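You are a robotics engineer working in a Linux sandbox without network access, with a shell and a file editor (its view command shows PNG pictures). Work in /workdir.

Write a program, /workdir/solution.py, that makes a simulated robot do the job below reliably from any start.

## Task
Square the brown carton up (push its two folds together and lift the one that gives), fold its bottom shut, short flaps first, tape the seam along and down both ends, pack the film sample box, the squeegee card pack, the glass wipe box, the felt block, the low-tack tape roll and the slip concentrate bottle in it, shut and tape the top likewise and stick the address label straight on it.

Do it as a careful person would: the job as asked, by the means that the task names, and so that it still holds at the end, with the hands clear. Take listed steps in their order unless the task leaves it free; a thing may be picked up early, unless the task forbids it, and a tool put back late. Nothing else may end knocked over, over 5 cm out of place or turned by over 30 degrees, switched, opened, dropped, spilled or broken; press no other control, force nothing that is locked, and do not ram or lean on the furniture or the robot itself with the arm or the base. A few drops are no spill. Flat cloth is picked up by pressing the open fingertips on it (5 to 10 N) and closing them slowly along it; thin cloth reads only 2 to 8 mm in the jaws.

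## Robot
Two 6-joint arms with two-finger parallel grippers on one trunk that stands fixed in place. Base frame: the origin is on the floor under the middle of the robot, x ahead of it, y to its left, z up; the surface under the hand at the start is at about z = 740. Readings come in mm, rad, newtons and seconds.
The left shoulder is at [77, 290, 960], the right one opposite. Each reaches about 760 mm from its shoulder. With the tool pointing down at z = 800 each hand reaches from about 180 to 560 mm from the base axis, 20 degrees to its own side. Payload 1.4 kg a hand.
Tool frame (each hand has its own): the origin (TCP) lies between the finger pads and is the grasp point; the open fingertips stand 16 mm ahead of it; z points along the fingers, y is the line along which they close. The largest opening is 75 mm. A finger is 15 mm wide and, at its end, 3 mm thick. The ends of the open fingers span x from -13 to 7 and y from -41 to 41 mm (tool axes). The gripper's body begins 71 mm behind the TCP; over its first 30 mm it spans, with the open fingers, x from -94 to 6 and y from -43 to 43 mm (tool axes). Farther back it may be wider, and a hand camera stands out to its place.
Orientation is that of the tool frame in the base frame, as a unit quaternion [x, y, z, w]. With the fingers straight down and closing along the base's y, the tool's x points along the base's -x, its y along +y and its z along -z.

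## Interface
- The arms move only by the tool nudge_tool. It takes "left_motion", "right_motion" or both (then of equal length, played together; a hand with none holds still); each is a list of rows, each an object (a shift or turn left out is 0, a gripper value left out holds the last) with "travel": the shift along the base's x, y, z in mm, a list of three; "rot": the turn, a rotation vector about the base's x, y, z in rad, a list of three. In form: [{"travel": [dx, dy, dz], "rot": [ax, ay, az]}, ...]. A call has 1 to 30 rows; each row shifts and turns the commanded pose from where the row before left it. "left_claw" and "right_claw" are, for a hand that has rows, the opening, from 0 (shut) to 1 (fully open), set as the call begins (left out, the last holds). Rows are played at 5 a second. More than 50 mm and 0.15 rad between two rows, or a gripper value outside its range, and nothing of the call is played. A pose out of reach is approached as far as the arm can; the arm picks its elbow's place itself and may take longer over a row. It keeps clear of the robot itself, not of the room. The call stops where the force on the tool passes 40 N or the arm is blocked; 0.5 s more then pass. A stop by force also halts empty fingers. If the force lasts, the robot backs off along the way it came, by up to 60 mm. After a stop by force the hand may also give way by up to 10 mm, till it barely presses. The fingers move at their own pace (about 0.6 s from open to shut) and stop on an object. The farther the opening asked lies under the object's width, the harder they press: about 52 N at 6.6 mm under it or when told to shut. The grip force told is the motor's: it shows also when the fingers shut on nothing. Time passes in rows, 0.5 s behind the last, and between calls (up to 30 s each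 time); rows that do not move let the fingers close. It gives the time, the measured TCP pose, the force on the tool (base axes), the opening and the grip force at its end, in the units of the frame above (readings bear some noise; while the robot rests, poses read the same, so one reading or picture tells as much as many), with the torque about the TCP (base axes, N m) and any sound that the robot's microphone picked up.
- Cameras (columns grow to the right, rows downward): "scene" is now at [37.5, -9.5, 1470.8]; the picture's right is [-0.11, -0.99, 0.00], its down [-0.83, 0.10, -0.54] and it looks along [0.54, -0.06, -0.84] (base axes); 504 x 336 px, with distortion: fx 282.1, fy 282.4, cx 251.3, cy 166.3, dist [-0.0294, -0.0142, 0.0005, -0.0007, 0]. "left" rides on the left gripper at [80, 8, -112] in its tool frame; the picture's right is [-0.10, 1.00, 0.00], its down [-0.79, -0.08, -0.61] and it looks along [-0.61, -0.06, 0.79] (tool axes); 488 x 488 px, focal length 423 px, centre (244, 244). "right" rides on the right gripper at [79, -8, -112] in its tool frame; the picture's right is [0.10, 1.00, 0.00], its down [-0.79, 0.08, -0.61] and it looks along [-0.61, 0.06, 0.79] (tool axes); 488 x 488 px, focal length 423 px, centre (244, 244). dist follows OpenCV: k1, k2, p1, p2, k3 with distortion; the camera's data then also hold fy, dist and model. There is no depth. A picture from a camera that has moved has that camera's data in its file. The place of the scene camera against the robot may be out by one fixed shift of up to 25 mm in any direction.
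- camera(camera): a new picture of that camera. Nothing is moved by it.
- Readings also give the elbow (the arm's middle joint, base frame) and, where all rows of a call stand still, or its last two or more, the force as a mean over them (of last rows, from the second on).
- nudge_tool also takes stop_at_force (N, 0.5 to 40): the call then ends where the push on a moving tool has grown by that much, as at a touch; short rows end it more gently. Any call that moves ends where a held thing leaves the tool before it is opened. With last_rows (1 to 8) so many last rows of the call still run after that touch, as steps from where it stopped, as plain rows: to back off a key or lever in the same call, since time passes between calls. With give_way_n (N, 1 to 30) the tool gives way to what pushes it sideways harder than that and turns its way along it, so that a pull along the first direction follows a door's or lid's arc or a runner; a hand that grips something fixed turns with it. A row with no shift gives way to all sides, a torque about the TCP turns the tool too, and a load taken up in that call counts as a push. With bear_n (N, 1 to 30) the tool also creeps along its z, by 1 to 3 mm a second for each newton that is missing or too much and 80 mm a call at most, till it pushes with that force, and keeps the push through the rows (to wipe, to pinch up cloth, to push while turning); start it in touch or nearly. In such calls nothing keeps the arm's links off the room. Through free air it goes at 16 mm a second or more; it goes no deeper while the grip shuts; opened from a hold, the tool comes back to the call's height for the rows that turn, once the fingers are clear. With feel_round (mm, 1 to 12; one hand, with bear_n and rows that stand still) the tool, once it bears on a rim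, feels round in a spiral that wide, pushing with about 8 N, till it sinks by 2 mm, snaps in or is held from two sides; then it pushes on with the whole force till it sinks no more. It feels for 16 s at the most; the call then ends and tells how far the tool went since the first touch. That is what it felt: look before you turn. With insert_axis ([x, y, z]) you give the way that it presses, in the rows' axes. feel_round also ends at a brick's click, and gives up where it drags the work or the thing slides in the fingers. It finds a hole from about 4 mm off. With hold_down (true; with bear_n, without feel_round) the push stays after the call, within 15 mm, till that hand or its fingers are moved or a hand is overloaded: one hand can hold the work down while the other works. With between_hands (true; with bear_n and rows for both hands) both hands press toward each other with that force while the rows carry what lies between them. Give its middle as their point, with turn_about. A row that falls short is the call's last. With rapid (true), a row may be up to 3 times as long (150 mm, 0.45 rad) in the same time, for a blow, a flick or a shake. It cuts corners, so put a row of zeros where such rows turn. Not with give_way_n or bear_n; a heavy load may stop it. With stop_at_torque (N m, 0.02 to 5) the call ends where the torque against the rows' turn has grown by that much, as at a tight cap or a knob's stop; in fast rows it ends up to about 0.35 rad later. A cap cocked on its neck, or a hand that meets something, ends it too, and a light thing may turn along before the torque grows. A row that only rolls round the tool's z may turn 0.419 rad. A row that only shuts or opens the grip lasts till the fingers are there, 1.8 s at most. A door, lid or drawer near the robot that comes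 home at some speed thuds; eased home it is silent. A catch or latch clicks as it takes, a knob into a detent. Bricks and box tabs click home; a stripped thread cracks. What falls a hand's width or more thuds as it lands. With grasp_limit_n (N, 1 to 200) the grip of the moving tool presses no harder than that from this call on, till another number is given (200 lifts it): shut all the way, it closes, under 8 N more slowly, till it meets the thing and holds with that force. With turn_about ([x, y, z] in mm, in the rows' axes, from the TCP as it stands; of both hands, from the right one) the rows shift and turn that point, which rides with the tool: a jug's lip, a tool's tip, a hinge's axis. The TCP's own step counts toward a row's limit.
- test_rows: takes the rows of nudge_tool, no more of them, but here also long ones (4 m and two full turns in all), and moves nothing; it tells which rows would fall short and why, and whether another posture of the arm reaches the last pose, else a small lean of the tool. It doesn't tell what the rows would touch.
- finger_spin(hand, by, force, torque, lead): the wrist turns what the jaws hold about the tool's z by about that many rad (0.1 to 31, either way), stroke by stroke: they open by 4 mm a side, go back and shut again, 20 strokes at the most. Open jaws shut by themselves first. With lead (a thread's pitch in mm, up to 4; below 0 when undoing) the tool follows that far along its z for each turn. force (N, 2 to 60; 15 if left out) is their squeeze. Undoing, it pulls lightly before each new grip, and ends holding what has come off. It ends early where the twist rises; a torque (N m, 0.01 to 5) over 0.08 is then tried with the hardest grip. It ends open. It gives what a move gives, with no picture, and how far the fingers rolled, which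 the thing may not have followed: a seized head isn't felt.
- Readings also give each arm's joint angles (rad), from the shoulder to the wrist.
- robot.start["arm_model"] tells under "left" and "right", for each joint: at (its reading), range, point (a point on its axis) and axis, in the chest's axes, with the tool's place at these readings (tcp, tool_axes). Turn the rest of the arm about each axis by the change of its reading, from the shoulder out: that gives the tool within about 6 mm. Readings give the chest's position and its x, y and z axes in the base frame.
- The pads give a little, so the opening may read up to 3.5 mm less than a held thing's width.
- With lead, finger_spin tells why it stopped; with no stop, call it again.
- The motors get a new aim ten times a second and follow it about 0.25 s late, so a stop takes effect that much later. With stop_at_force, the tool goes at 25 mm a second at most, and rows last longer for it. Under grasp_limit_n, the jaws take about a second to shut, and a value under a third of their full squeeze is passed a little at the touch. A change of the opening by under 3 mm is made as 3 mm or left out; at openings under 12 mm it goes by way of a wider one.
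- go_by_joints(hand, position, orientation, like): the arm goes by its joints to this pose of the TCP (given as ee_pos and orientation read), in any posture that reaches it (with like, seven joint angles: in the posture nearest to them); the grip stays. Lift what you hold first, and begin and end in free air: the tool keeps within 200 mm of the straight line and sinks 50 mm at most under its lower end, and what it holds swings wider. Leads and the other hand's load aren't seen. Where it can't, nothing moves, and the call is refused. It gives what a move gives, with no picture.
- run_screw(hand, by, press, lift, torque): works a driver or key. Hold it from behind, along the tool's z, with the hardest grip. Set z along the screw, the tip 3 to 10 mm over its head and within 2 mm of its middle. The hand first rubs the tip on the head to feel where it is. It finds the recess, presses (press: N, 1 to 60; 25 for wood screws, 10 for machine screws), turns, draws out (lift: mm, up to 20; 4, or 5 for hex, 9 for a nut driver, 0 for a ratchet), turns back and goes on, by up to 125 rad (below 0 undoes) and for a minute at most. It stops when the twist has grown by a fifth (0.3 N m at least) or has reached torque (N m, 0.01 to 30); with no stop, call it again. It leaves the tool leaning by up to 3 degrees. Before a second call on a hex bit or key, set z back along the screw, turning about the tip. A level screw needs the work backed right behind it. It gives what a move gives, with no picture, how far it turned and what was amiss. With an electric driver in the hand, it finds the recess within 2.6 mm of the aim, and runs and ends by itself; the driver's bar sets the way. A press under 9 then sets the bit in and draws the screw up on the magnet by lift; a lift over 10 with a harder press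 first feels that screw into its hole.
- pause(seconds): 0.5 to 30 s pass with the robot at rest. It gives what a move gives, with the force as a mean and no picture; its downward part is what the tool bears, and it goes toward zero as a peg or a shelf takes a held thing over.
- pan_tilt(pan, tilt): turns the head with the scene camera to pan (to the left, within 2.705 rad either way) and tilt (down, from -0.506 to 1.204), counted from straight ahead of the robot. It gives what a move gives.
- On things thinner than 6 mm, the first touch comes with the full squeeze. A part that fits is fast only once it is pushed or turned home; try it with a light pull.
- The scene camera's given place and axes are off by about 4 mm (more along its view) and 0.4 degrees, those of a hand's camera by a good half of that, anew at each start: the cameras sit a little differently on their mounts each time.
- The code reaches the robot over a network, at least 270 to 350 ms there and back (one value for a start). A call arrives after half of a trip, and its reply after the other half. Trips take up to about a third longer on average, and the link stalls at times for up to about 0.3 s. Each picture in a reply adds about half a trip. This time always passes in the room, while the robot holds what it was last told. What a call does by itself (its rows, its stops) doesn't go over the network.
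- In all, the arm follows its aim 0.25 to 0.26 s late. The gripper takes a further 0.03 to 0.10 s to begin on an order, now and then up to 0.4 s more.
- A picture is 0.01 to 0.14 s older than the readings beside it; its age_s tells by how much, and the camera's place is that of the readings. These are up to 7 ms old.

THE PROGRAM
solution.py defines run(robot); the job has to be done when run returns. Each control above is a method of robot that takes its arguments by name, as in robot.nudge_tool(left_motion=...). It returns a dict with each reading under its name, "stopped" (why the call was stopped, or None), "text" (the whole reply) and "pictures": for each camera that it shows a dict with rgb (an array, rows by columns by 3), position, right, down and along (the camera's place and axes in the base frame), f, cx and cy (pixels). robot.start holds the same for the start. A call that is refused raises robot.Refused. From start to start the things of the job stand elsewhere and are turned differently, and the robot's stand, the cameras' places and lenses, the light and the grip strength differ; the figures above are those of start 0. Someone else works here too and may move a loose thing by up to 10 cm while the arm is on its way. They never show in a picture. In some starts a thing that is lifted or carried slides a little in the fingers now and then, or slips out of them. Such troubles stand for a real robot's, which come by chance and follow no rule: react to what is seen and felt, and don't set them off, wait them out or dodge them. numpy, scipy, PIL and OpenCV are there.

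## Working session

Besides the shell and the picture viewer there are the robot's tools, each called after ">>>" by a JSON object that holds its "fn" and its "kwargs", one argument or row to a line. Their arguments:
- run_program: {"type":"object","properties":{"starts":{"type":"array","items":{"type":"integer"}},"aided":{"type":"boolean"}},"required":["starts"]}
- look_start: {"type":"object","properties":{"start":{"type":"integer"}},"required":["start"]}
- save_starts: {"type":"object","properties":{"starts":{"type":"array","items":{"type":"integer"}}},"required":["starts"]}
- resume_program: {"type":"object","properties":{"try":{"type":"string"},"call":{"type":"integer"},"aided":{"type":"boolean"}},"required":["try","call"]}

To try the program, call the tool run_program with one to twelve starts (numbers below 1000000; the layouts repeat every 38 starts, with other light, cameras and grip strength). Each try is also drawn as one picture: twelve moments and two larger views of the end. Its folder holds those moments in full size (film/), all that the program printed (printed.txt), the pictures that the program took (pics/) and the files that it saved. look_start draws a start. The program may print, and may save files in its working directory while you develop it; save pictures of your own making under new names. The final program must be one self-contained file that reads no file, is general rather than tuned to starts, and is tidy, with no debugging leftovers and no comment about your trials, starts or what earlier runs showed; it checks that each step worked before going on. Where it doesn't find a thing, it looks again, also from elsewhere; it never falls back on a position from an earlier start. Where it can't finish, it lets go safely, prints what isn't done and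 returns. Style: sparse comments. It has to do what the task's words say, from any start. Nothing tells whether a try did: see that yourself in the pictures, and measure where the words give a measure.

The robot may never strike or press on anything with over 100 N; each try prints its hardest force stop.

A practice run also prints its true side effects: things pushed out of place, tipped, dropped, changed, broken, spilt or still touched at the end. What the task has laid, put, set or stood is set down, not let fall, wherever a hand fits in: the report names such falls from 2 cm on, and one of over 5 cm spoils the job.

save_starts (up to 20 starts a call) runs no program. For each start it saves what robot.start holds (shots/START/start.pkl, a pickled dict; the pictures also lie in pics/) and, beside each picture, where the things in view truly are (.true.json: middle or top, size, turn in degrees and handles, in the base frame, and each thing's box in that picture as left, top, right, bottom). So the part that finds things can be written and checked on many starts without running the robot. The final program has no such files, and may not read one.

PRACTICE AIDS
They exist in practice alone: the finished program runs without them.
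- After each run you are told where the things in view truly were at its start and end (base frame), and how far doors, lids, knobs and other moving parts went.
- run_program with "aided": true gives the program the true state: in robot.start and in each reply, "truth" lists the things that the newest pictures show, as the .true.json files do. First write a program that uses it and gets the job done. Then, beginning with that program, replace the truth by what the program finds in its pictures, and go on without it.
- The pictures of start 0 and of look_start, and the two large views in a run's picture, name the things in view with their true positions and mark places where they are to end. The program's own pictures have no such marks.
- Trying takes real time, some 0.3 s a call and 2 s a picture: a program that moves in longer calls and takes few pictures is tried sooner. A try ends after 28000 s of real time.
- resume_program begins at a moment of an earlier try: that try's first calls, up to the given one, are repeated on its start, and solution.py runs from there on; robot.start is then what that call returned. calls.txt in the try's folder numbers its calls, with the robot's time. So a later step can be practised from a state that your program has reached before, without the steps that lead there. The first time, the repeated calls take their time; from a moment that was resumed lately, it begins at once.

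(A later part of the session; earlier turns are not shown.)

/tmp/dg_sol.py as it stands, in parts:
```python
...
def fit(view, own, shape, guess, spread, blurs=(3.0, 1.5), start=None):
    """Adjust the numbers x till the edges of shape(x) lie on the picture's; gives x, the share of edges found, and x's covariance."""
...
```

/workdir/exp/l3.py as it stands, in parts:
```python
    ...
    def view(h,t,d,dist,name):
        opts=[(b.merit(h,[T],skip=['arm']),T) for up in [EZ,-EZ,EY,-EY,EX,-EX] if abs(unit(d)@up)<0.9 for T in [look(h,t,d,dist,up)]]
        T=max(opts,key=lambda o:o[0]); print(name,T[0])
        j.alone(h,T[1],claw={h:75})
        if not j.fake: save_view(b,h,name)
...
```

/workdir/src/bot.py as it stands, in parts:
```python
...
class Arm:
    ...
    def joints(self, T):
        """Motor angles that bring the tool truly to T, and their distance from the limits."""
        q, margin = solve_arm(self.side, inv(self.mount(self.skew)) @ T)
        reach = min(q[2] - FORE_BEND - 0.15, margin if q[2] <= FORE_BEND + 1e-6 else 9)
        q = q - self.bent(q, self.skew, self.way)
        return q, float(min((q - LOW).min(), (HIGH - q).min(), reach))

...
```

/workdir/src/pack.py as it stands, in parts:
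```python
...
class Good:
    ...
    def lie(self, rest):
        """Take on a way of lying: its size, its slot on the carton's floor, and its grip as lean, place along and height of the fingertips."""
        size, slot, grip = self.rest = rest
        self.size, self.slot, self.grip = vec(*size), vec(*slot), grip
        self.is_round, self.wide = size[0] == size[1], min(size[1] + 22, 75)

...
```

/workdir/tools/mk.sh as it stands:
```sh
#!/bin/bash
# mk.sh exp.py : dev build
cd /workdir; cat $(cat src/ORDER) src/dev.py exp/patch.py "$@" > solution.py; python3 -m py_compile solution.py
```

```bash
cd /workdir; cat src/dev.py | sed -n 1,230p; cat exp/full.py; grep -n "worst\|near, facet" src/*.py | head; grep -n "def spot_gun" -A28 src/find.py; grep -n "def spot_good" -A32 src/find.py
```

```text
import time, json, sys, pickle
np.set_printoptions(precision=1, suppress=True, linewidth=200)
T0 = time.time()
QUIET = [False]
def _log(self, hands):
    L = self.last
    for h in hands:
        if QUIET[0]: break
        T = self.at(h); a = self.aim(h)
        print('  [%.1f] %s p%s e%s r%s F%s w%.1f' % (L['time_s'], h[0], T[:3, 3].round(0).astype(int), (T[:3, 3] - a[:3, 3]).round(1), np.degrees(rotvec(T @ inv(a))).round(0).astype(int), self.push(h), L[h + '_width']))
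    extra = [l for l in L['text'].split('\n') if not any(l.startswith(k) for k in ('time_s', 'left_', 'right_', 'chest', 'head pan', 'left joints', 'right joints'))]
    extra = [l for l in extra if l and not l.startswith('stops so far')]
    if VERBOSE[0] > 1: print('RAW', ' '.join('%s lead %s F%s' % (h[0], (self.arm[h].sent[:3, 3] - self.reading(h)[:3, 3]).round(), L[h + '_contact_force']) for h in SIDES))
    for h, arm in self.arm.items():
        T = things(L); arm.__dict__.setdefault('rel', None)
        if not arm.taken or not len(arm.holds): arm.rel = None; continue
        c = [(norm(vec(*x['centre']) - self.at(h)[:3, 3]), n) for n, x in T.items() if 'centre' in x and (n == 'red tape gun' if h == 'right' else n in [g.name for g in all_goods()])]
        if c and min(c)[0] < 110:
            x = T[min(c)[1]]; p = apply(inv(self.at(h)), apply(GAUGE[0], x['centre']))
            if arm.rel is not None and norm(p - arm.rel) > 3.5: print('   INHAND [%.1f]' % L['time_s'], min(c)[1][:8], arm.rel.round(), '->', p.round(), 'w%.1f' % self.width(h))
            if arm.rel is None or norm(p - arm.rel) > 3.5: arm.rel = p
    if L['stopped'] or extra: print('   >> [%.1f]' % L['time_s'], ' / '.join(extra)[:300])
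Bot.log = _log
GAUGE = [np.eye(4)]
def things(r):
    t = r.get('truth') or []
    t = t['things'] if isinstance(t, dict) else t
    return {x['name']: x for x in t}
def snap(b, cam='scene', note='', show='carton'):
    r = b.robot.camera(camera=cam)
    T = things(r); o = []
    for n, x in T.items():
        if any(k in n for k in show.split(',')) and 'inside' not in n:
            n = n.replace('brown carton ', '').replace(' flap', '').replace('bottom', 'B').replace('top', 'T')
            if 'now' in x: o.append('%s %d' % (n, x['now']) + (' c%s' % [int(a) for a in x['centre']] if 'wall' in n else ''))
            else: o.append('%s %s y%d t%d' % (n, [int(a) for a in x['centre']], x['yaw'], x['tilt']))
    print('SNAP', cam, note, 'wall %.0f' % (time.time() - T0), '; '.join(o))
    return r
NCALL = [0]
class Counted:
    def __init__(s, r): s.r = r; s.start = r.start; s.Refused = r.Refused
    def __getattr__(s, n):
        f = getattr(s.r, n)
        def g(**k):
            NCALL[0] += 1
            return f(**k)
        return g
def devbot(robot, start=None):
    import os
    robot = Counted(robot)
    b = Bot(robot); S = robot.start
    if robot.start['time_s'] > 0:
        import glob
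        c = []
        for f in glob.glob('/workdir/ck/%s_*.pkl' % start):
            t, x = map(float, os.path.basename(f)[:-4].split('_')[1:3])
            if -0.3 < S['time_s'] - t < 1.6 and abs(x - S['left_ee_pos'][0]) < 1.5: c.append((-os.path.getmtime(f), f))
        key = min(c)[1][9:]
        b.arm, b.memo = pickle.load(open('/workdir/' + key, 'rb'))
        b.arm = {h: Arm.__new__(Arm) for h in SIDES} if False else {h: _arm(d) for h, d in b.arm.items()}
    else:
        b.memo = {}
        S = pickle.load(open('/workdir/v/skew.pkl', 'rb'))
        for h in SIDES:
            b.arm[h].skew = S[str(start), h]; b.resync(h)
    b.start = start; b.solids = b.memo.setdefault('solids', {})
    return b
def _arm(d):
    a = Arm.__new__(Arm); a.opening, a.holds = 0.0, np.zeros((0, 4)); a.__dict__.update(d); return a
def ck(b, note=''):
    L = b.last
    pickle.dump(({h: a.__dict__ for h, a in b.arm.items()}, b.memo), open('/workdir/ck/%s_%.1f_%.1f.pkl' % (b.start, L['time_s'], L['left_ee_pos'][0]), 'wb'))
    print('CK', note, L['time_s'], 'call +%d' % NCALL[0])
def tip(p, R): return pose(np.asarray(p, float) - R @ vec(0, 0, 16), R)
def live(b, keys='wall'):
    T = things(b.last); o = []
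    for n, x in T.items():
        if any(k in n for k in keys.split(',')) and 'inside' not in n:
            n = n.replace('brown carton ', '').replace(' flap', '').replace('bottom', 'B').replace('top', 'T')
            if 'now' in x: o.append('%s %d' % (n, x['now']) + (' c%s' % [int(a) for a in x['centre']] if 'wall' in n else ''))
            else: o.append('%s %s y%d t%d' % (n, [int(a) for a in x['centre']], x['yaw'], x['tilt']))
    return '; '.join(o)
def true_carton(r):
    T = things(r); i = T['brown carton inside']
    return i
CAM = {'left': pose((80, 8, -112), np.column_stack([unit([-0.10, 1, 0]), unit(np.cross([-0.61, -0.06, 0.79], [-0.10, 1, 0])), unit([-0.61, -0.06, 0.79])])),
       'right': pose((79, -8, -112), np.column_stack([unit([0.10, 1, 0]), unit(np.cross([-0.61, 0.06, 0.79], [0.10, 1, 0])), unit([-0.61, 0.06, 0.79])]))}
def look(h, target, d, dist, up):
    """tool pose so that the camera looks along d at target; 'up' = where picture top points"""
    d = unit(d); y = -unit(np.asarray(up, float) - d * np.dot(up, d)); C = pose(np.asarray(target, float) - d * dist, np.column_stack([np.cross(y, d), y, d]))
    U, _, V = np.linalg.svd(CAM[h][:3, :3])
    return C @ turned(np.eye(4), EX, rad(-6)) @ inv(pose(CAM[h][:3, 3], U @ V))
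def save_view(b, h, name):
    r = b.robot.camera(camera=h); p = dict(r['pictures'][h]); v = View(p)
    if h in SIDES: P = b.at(h) @ inv(b.reading(h)) @ v.pose @ small(b.arm[h].skew[16:22])
    else: P = v.pose
    pickle.dump((p, P, {k: b.at(k) for k in SIDES}, things(r)), open(name + '.pkl', 'wb'))
    return r
def gun_true(r):
    g = [x for n, x in things(r).items() if 'gun' in n]
    return pose(g[0]['centre'], rot(EZ, rad(g[0]['yaw']))) if g else None
def gunpose(B, s, z, lam):
    x = vec(-math.sin(lam), 0, -math.cos(lam)); y = vec(-math.cos(lam), 0, math.sin(lam)); R = np.column_stack([x, y, np.cross(x, y)])
    return B @ pose(vec(s, 0, z) - R @ vec(142, -50, 0), R)
def extra(b):
    return [l for l in b.last['text'].split('\n') if not any(l.startswith(k) for k in ('time_s', 'left_', 'right_', 'chest', 'head pan', 'left joints', 'right joints'))]
def box_true(r):
    """box frame: x to right wall, z to top, y to front wall; shear angle"""
    T = things(r); w = [x['now'] for n, x in T.items() if n.endswith(('left wall', 'right wall'))] + [180 - x['now'] for n, x in T.items() if n.endswith('back wall')]
    th = rad(np.mean(w)) if w else rad(88); c, s = 75 * math.cos(th), 75 * math.sin(th)
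    M = dict(front=(-c, s + 1.75), back=(c, -s - 1.75), left=(-111.75, 0), right=(111.75, 0)); P = []; Q = []
    for n, x in T.items():
        k = n.split()[2:]
        if n == 'brown carton': P.append((*M['front'], 0)); Q.append(x['centre'])
        elif n == 'brown carton inside': P.append((-c, s - 74.2, -45)); Q.append(x['top'])
        elif n.startswith('brown') and k[-1] == 'wall': P.append((*M[k[0]], 0)); Q.append(x['centre'])
        elif n.startswith('brown') and k[-1] == 'flap':
            P.append((*M[k[0]], (50.5 if k[0] in ('front', 'back') else 46.8) * (1 if k[1] == 'top' else -1))); Q.append(x['pivot'])
    if len(P) < 3: return None, th
    P, Q = np.array(P), np.array(Q); U, S, V = np.linalg.svd((Q - Q.mean(0)).T @ (P - P.mean(0)))
    if S[1] < 500: return None, th
    R = U @ np.diag([1, 1, np.linalg.det(U @ V)]) @ V
    return pose(Q.mean(0) - R @ P.mean(0), R), th
def boxline(b, r=None):
    r = r or b.last; B, th = box_true(r)
    f = ' '.join('%s%s%d' % (n.split()[2][0].upper(), n.split()[3][0], x['now']) for n, x in sorted(things(r).items(), key=lambda a: a[0].split()[::-1]) if n.endswith('flap') and abs(x['now']) >= 2)
    if B is None: return 'nobox ' + f
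    return 'box %d,%d,%d yaw%.0f%s sh%.0f %s' % (*B[:3, 3], deg(math.atan2(B[1, 0], B[0, 0])), (' z%.2f,%.2f,%.2f' % tuple(B[:3, 2])) * int(abs(B[2, 2]) < 0.9995), deg(th), f)
def state(b, note=''):
    print(note, '%.0fs' % b.last['time_s'], boxline(b), '|', ' '.join('%s e%d,%d,%d F%d,%d,%d' % (h[0], *b.error(h).round(), *b.push(h).round()) for h in SIDES), b.last['stopped'] or '')
def scene(b):
    r = b.robot.camera(camera='scene'); b.last = {**b.last, 'truth': r.get('truth')}; return r

def true_world(b, start=None):
    T = {}
    for c in ('scene', 'left', 'right'): T.update({x['name']: x for x in json.load(open('/workdir/shots/%d/pics/000_%s.true.json' % (b.start, c)))['things']})
    T.update(things(b.last))
    for n, x in T.items():
        if 'size' in x and 'centre' in x and not n.startswith('brown'):
            b.solids[n] = [(pose(x['centre'], rot(EZ, rad(x['yaw']))), vec(*x['size']) / 2)]
    if b.start == 15:
        b.solids['poster'] = [block(np.eye(4), (720, -180, 740), (950, 240, 1010))]
        b.solids.setdefault('label feeder', [block(pose((656, -285, 777)), (-85, -60, -37), (60, 60, 40))])
        b.solids.setdefault('red tape gun', [(pose((475, -390, 769)), vec(160, 70, 29))])
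    see_box(b)
def see_box(b):
    B, th = box_true(b.last)
    if B is not None:
        T = things(b.last); A = b.memo.setdefault('flaps', {})
        A.update({tuple(n.split()[2:4]): rad(x['now']) for n, x in T.items() if n.endswith('flap')})
        c = Carton(B, th); c.flaps.update(A); b.solids['carton'] = c.solids()
    return B, th

VERBOSE = [0]
import builtins
LOG = []
def print(*a, **k):
    if __name__ == '__main__' or 'Fake' in globals(): return builtins.print(*a, **k)
    if not LOG: LOG.append(open('log.txt', 'w'))
    builtins.print(*a, **k, file=LOG[0], flush=True)
class DevJob(Job):
    def __init__(s, robot):
        s.fake = type(robot).__name__ == 'Fake'; QUIET[0] = True
        robot = robot if s.fake else Counted(robot)
        Job.__init__(s, robot); s.gauge = np.eye(4); s.shots = 0; s.T = {}
        S = robot.start
        if s.fake: return robot.setup(s)
        if S['time_s'] > 0:
            import glob, os
            c = []
            for f in glob.glob('/workdir/runs/*/ck_*.pkl'):
                t, x, y = map(float, os.path.basename(f)[:-4].split('_')[1:4])
                if -0.5 < S['time_s'] - t < 15 and abs(x - S['left_joint angles'][0]) < 0.01 and abs(y - S['right_ee_pos'][0]) < 1.5: c.append((abs(S['time_s'] - t) // 2, -os.path.getmtime(f), f))
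            print('resume', min(c)[2]); s.restore(min(c)[2])
    def restore(s, f):
        d = pickle.load(open(f, 'rb')); b = s.bot
        for h in SIDES: b.arm[h].__dict__.update(d['arm'][h])
        b.solids = d['solids']; s.__dict__.update(d['job']); s.box = Carton(None, 0); s.box.__dict__.update(d['box']); s.mind_carton(); GAUGE[0] = s.gauge
        for g, e in zip(s.goods, d['goods']): g.pose = e['pose']; g.__dict__.update({k: v for k, v in e.items() if k not in g.__dict__})
    def ck(s, t=''):
        if s.fake: return print('CK', t, '%.0fs' % s.bot.last['time_s'], 'cpu %.0f' % time.process_time())
        b = s.bot; L = b.last
        d = dict(arm={h: a.__dict__ for h, a in b.arm.items()}, solids=b.solids, box=s.box.__dict__, goods=[g.__dict__ for g in s.goods], job={k: v for k, v in s.__dict__.items() if k not in ('bot', 'box', 'goods', 'fake', 'shots')})
        pickle.dump(d, open('ck_%.1f_%.3f_%.1f_%s.pkl' % (L['time_s'], L['left_joint angles'][0], L['right_ee_pos'][0], t.replace(' ', '-')), 'wb'))
        print('CK', t, '%.0fs' % L['time_s'], 'call +%d' % NCALL[0], 'cpu %.0f' % time.process_time())
    def saw(s, name, v):
        if s.fake: return
        s.shots += 1; s.T.update(things(s.bot.last))
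        pickle.dump(dict(rgb=v.rgb.astype(np.uint8), open=np.packbits(v.open > 0), pose=v.pose, focal=v.focal, centre=v.centre, dist=v.dist, truth=things(s.bot.last), gauge=s.gauge, name=name,
                         box=s.box and dict(s.box.__dict__), taped=s.taped, at={h: s.bot.at(h) for h in SIDES}, w={h: s.bot.width(h) for h in SIDES}, gun=s.gun), open('v%03d.pkl' % s.shots, 'wb'))
    def calibrated(s, S):
        c = s.T.get('brown carton'); print('cal', [round(e.left) for _, _, e in S], s.scene_error[:3], len(s.places))
        if c:
            t = level(*c['centre'][:2], rad(c['yaw'])) @ pose((75, 0, 0)); m = place_of(s.box.pose)
            s.gauge = pose(np.r_[m[:2] - t[:2, 3], 0]); GAUGE[0] = s.gauge; print('gauge', s.gauge[:2, 3], deg(wrap(m[2] - rad(c['yaw']))))
    def truebox(s):
        B, th = box_true(s.bot.last)
        return (None, th) if B is None else (s.gauge @ B, th)
    def surveyed(s, v, box, share, cov, sup):
        B, th = s.truebox(); o = 'survey v%d %.0fs %.2f %.2f %d at %d,%d,%d y%d sh%d' % (s.shots, s.bot.last['time_s'], share, cov, sup, *box.pose[:3, 3], deg(heading_of(box.pose[:3, 0])), deg(box.shear))
        T = things(s.bot.last); fl = {k: deg(a) for k, a in box.flaps.items()}
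        if B is not None: o += ' | err %s r%s sh%.0f' % ((box.pose[:3, 3] - B[:3, 3]).round().astype(int), np.degrees(rotvec(box.pose @ inv(B))).round().astype(int), deg(box.shear - th))
        for k, a in fl.items():
            x = T.get('brown carton %s %s flap' % k)
            if k[1] not in s.taped and (abs(a) > 4 or x and abs(x['now']) > 4): o += ' %s%s%d/%s' % (k[0][0].upper(), k[1][0], a, '%d' % x['now'] if x else '?')
        print(o)
    def confirmed(s, v, parts, share, cov): print('   confirm v%d %.2f %.2f' % (s.shots, share, cov), np.concatenate(corners_of(parts)).mean(0).round())
    def stocked(s, g, P, v):
        x = s.T.get(g.name)
        print('   stock v%d' % s.shots, g.name[:5], '%.2f' % v.score, 'MISSING' if P is None else P[:2, 3].round().astype(int), '' if P is None or not x else 'err %s %.0f' % ((P[:2, 3] - apply(s.gauge, x['centre'])[:2]).round(), 0 if g.is_round else deg(wrap(heading_of(P[:3, 0]) - rad(x['yaw']), math.pi))))
    def rep(s, S, t):
        if not s.fake: print('  roll', t, s.roller(S).round(0), 'F', (s.bot.push('right') @ S[:3, :3]).round(0), boxline(s.bot)[:22])
    def tipnote(s): s.note('tips')
    def shot(s, t, h='right'):
        if s.fake: return
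        b = s.bot; s.look(h); print('   ' + t, 'v%d' % s.shots, 'w', b.width(h))
    def note(s, t):
        if not s.fake: state(s.bot, '   ' + t + ''.join(' %s%s' % (h[0], np.round(s.bot.last[h + '_contact_force']).astype(int)) for h in SIDES) * VERBOSE[0])
    def troubled(s, name, why, attempt):
        if s.fake: raise why
        if not isinstance(why, Trouble): import traceback; print(traceback.format_exc()[-900:])
        builtins.print('TROUBLE %.0fs' % s.bot.last['time_s'], name, str(why)[:90]); s.ck('trouble')
        if attempt >= MAXTRY[0]: raise RuntimeError('too many')
MAXTRY = [3]
UNTIL = None
def run(robot):
    j=DevJob(robot); j.until=getattr(robot,'until',None) if j.fake else UNTIL
    if j.done: patch(j)
    try:
        left=j.work()
        if not j.fake: builtins.print('left:',left[:2]); after(j)
    except Exception as e:
        if j.fake: raise
        builtins.print('FAILED after', j.done[-1:], repr(e)[:100])
src/bot.py:178:            worst = min((self.arm[h].joints(T) for T in t), key=lambda a: a[1])
src/bot.py:179:            if worst[1] < -0.01: print('  !! margin', h, round(worst[1], 2), [round(float(a), 2) for a in worst[0]]) #DEV
src/see.py:91:        (near, facet), (far, beyond) = (cast(eye, view.rays(here + k * across), prisms) for k in (-2.0, 2.0))
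120:def spot_gun(view, free):
121-    own = gun_colours(view)
122-    for blob in blobs(own * free, 300)[:3]:
123-        middle = view.on_level(blob, GUN_LEVEL).mean(0)
124-
125-        def shape(x):
126-            return gun_shape(level(*x, GUN_LEVEL))
127-        best = search(view, own, shape, [(*middle[:2], a) for a in np.radians(range(-180, 180, 10))], 50)[0]
128-        x, share, _ = fit(view, own, shape, best, (15, 15, 0.15))
129-        handle = view.project(apply(level(*x, GUN_LEVEL), [(along, -19, 10) for along in range(-125, -50, 10)]))
130-        if cover(view, own, shape(x)) > 0.7 and (sample(own * view.open, handle) * view.inside(handle)).mean() > 0.6:
131-            return level(*x, GUN_LEVEL)
132-    return None
133-
134-
135-def label_shape(L):
136-    return [cuboid(L, vec(*LABEL / 2, 0.1))]
137-
138-
139-def paper(view):
140-    return cv2.morphologyEx(view.white(), cv2.MORPH_CLOSE, np.ones((5, 5)))
141-
142-
143-def spot_label(view, free, z):
144-    """The label's frame with x away from the robot, or None."""
145-    own = paper(view) * free
146-    for blob in blobs(own, 250):
147-        guess, size = oblong(view.on_level(blob, z))
148-        if abs(size - LABEL).max() < 22:
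165:def spot_good(view, good, free):
166-    """The pose on the table in which a good fits the picture, or None; the good takes on the way of lying that fits best."""
167-    def shape(x):
168-        return good.shape(level(*x))
169-    found, before = [], good.rest
170-    for blob, rest in itertools.product(blobs(view.coloured(*good.hue) * free, 12)[:3], good.rests):
171-        good.lie(rest)
172-        middle = view.on_level(blob, TABLE + good.size[2] / 2).mean(0)
173-        own, blur = good_colours(view, good, middle), max(1.2, 1.5 * zoom(view, middle))
174-        turns = np.radians([0] if good.is_round else range(0, 180 if rest == good.rests[0] else 360, 12))
175-        for start in search(view, own, shape, [(*middle[:2], a) for a in turns], 30)[:2]:
176-            x, share, _ = fit(view, own, shape, start, (10, 10, 1e-3 if good.is_round else 0.2), (1.8 * blur, blur))
177-            found.append((share + cover(view, own, shape(x)) - 0.15 * (rest != before), level(*x), rest))
178-    score, P, rest = max([f for f in found if f[0] > 1.35], key=rating, default=(0, None, before))
179-    good.lie(rest)
180-    view.score = score #DEV
181-    view.all = [round(f[0], 2) for f in found] #DEV
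182-    return P
```

```bash
cd /workdir; tools/e <<'E'
sub('bot',"            worst = min((self.arm[h].joints(T) for T in t), key=lambda a: a[1])\n","            worst = min((self.arm[h].joints(T) for T in t), key=lambda a: a[1]) #DEV\n")
sub('see',"(near, facet), (far, beyond)","(_, facet), (far, beyond)")
sub('find',"        x, share, _ = fit(view, own, shape, best, (15, 15, 0.15))\n","        x = fit(view, own, shape, best, (15, 15, 0.15))[0]\n")
sub('find',"    score, P, rest = max([f for f in found if f[0] > 1.35], key=rating, default=(0, None, before))\n    good.lie(rest)\n    view.score = score #DEV\n","    _, P, rest = max([f for f in found if f[0] > 1.35], key=rating, default=(0, None, before))\n    good.lie(rest)\n    view.score = _ #DEV\n")
sub('dev',"MAXTRY = [3]","MAXTRY = [6]")
E
sed -n 170,182p src/bot.py; W=170 tools/lg 100_87 'CK put the tape' 'CK address' | head -80
```

```text
            ends = {h: (tracks[h][-1], p[min(k, len(p) - 1)]) for h, p in paths.items()}
            n = max(max(norm(b[:3, 3] - a[:3, 3]) / speed, norm(rotvec(b @ inv(a))) / spin) for a, b in ends.values())
            n = max(1, math.ceil(5 * n - 1e-6), least)
            marks.append(marks[-1] + n)
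            for h, (a, b) in ends.items():
                tracks[h] += [blend(a, b, (i + 1) / n) for i in range(n)]
        for h, t in tracks.items():
            t += [t[-1]] * rest
            worst = min((self.arm[h].joints(T) for T in t), key=lambda a: a[1]) #DEV
            if worst[1] < -0.01: print('  !! margin', h, round(worst[1], 2), [round(float(a), 2) for a in worst[0]]) #DEV
        count = marks[-1] + rest
        chunk = math.ceil(count / math.ceil(count / self.most_rows))
        for h in tracks:
CK put the tape gun back 1561s call +753
survey v128 1564s 0.95 0.99 83 at 426,-83,794 y-43 sh89
 choose label the carton [18.0]
 choose take the label [19.0, 36]
 confirm v130 0.94 0.99 [ 600. -423. 816.]
 choose lay the label [19.3]
 choose look from close by [24.6, 7256, 0.6]
 held label v131 [11.3 33. 60.8 15.3] nan [16, 18, 18]
survey v131 1599s 0.69 0.97 23 at 431,-79,794 y-46 sh89 | err [4 3 2] r[ 0 0 -3] sh0
survey v132 1610s 0.95 0.99 83 at 426,-83,794 y-43 sh89
 choose label the carton [18.0]
 choose take the label [18.5, 36]
 confirm v134 0.91 0.98 [ 606. -425. 816.]
 choose lay the label [19.3]
 choose look from close by [27.7, 10982, 0.7]
 held label v135 [ 0.2 0.1 -1.3 9. ] 0.0 [611, 786, 675]
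survey v135 1644s 0.95 1.00 26 at 427,-82,794 y-43 sh89
survey v136 1656s 0.95 0.99 83 at 426,-83,794 y-43 sh89
 choose label the carton [18.0]
 choose take the label [13.4, 30]
 confirm v138 0.92 0.99 [ 614. -425. 816.]
survey v139 1668s 0.95 0.99 83 at 426,-83,794 y-43 sh89
 choose label the carton [18.0]
 choose take the label [22.7, 36]
 confirm v141 0.94 0.99 [ 615. -424. 816.]
 choose lay the label [19.3]
 choose look from close by [23.9, 1200, 0.6]
 held label v142 [ 1. 3.4 1.3 10.6] 0.9801339 [9, 10, 9]
survey v142 1699s 0.31 0.38 4 at 363,-25,794 y-42 sh89 | err [-63 57 2] r[0 0 1] sh0
survey v143 1705s 0.85 0.99 30 at 427,-81,794 y-42 sh89
survey v144 1726s 0.95 0.79 76 at 426,-83,794 y-43 sh89
 choose press the label on [24.0, 'right', 0, 10]
survey v146 1732s 0.94 0.79 63 at 426,-83,794 y-43 sh89
 label at [-1.8 28.8 0. ] 0.6795325175105867
CK address label 1767s call +862
```

```bash
cd /workdir; tools/mk.sh exp/full.py; grep -n "^UNTIL\|^MAXTRY" solution.py; grep -n "def after\|def patch" -A8 solution.py | head -40
```

```text
3360:MAXTRY = [6]
3363:UNTIL = None
3361:def patch(j): pass
3362:def after(j): pass
3363-UNTIL = None
3364-def run(robot):
3365-    j=DevJob(robot); j.until=getattr(robot,'until',None) if j.fake else UNTIL
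3366-    if j.done: patch(j)
3367-    try:
3368-        left=j.work()
3369-        if not j.fake: builtins.print('left:',left[:2]); after(j)
3370-    except Exception as e:
```

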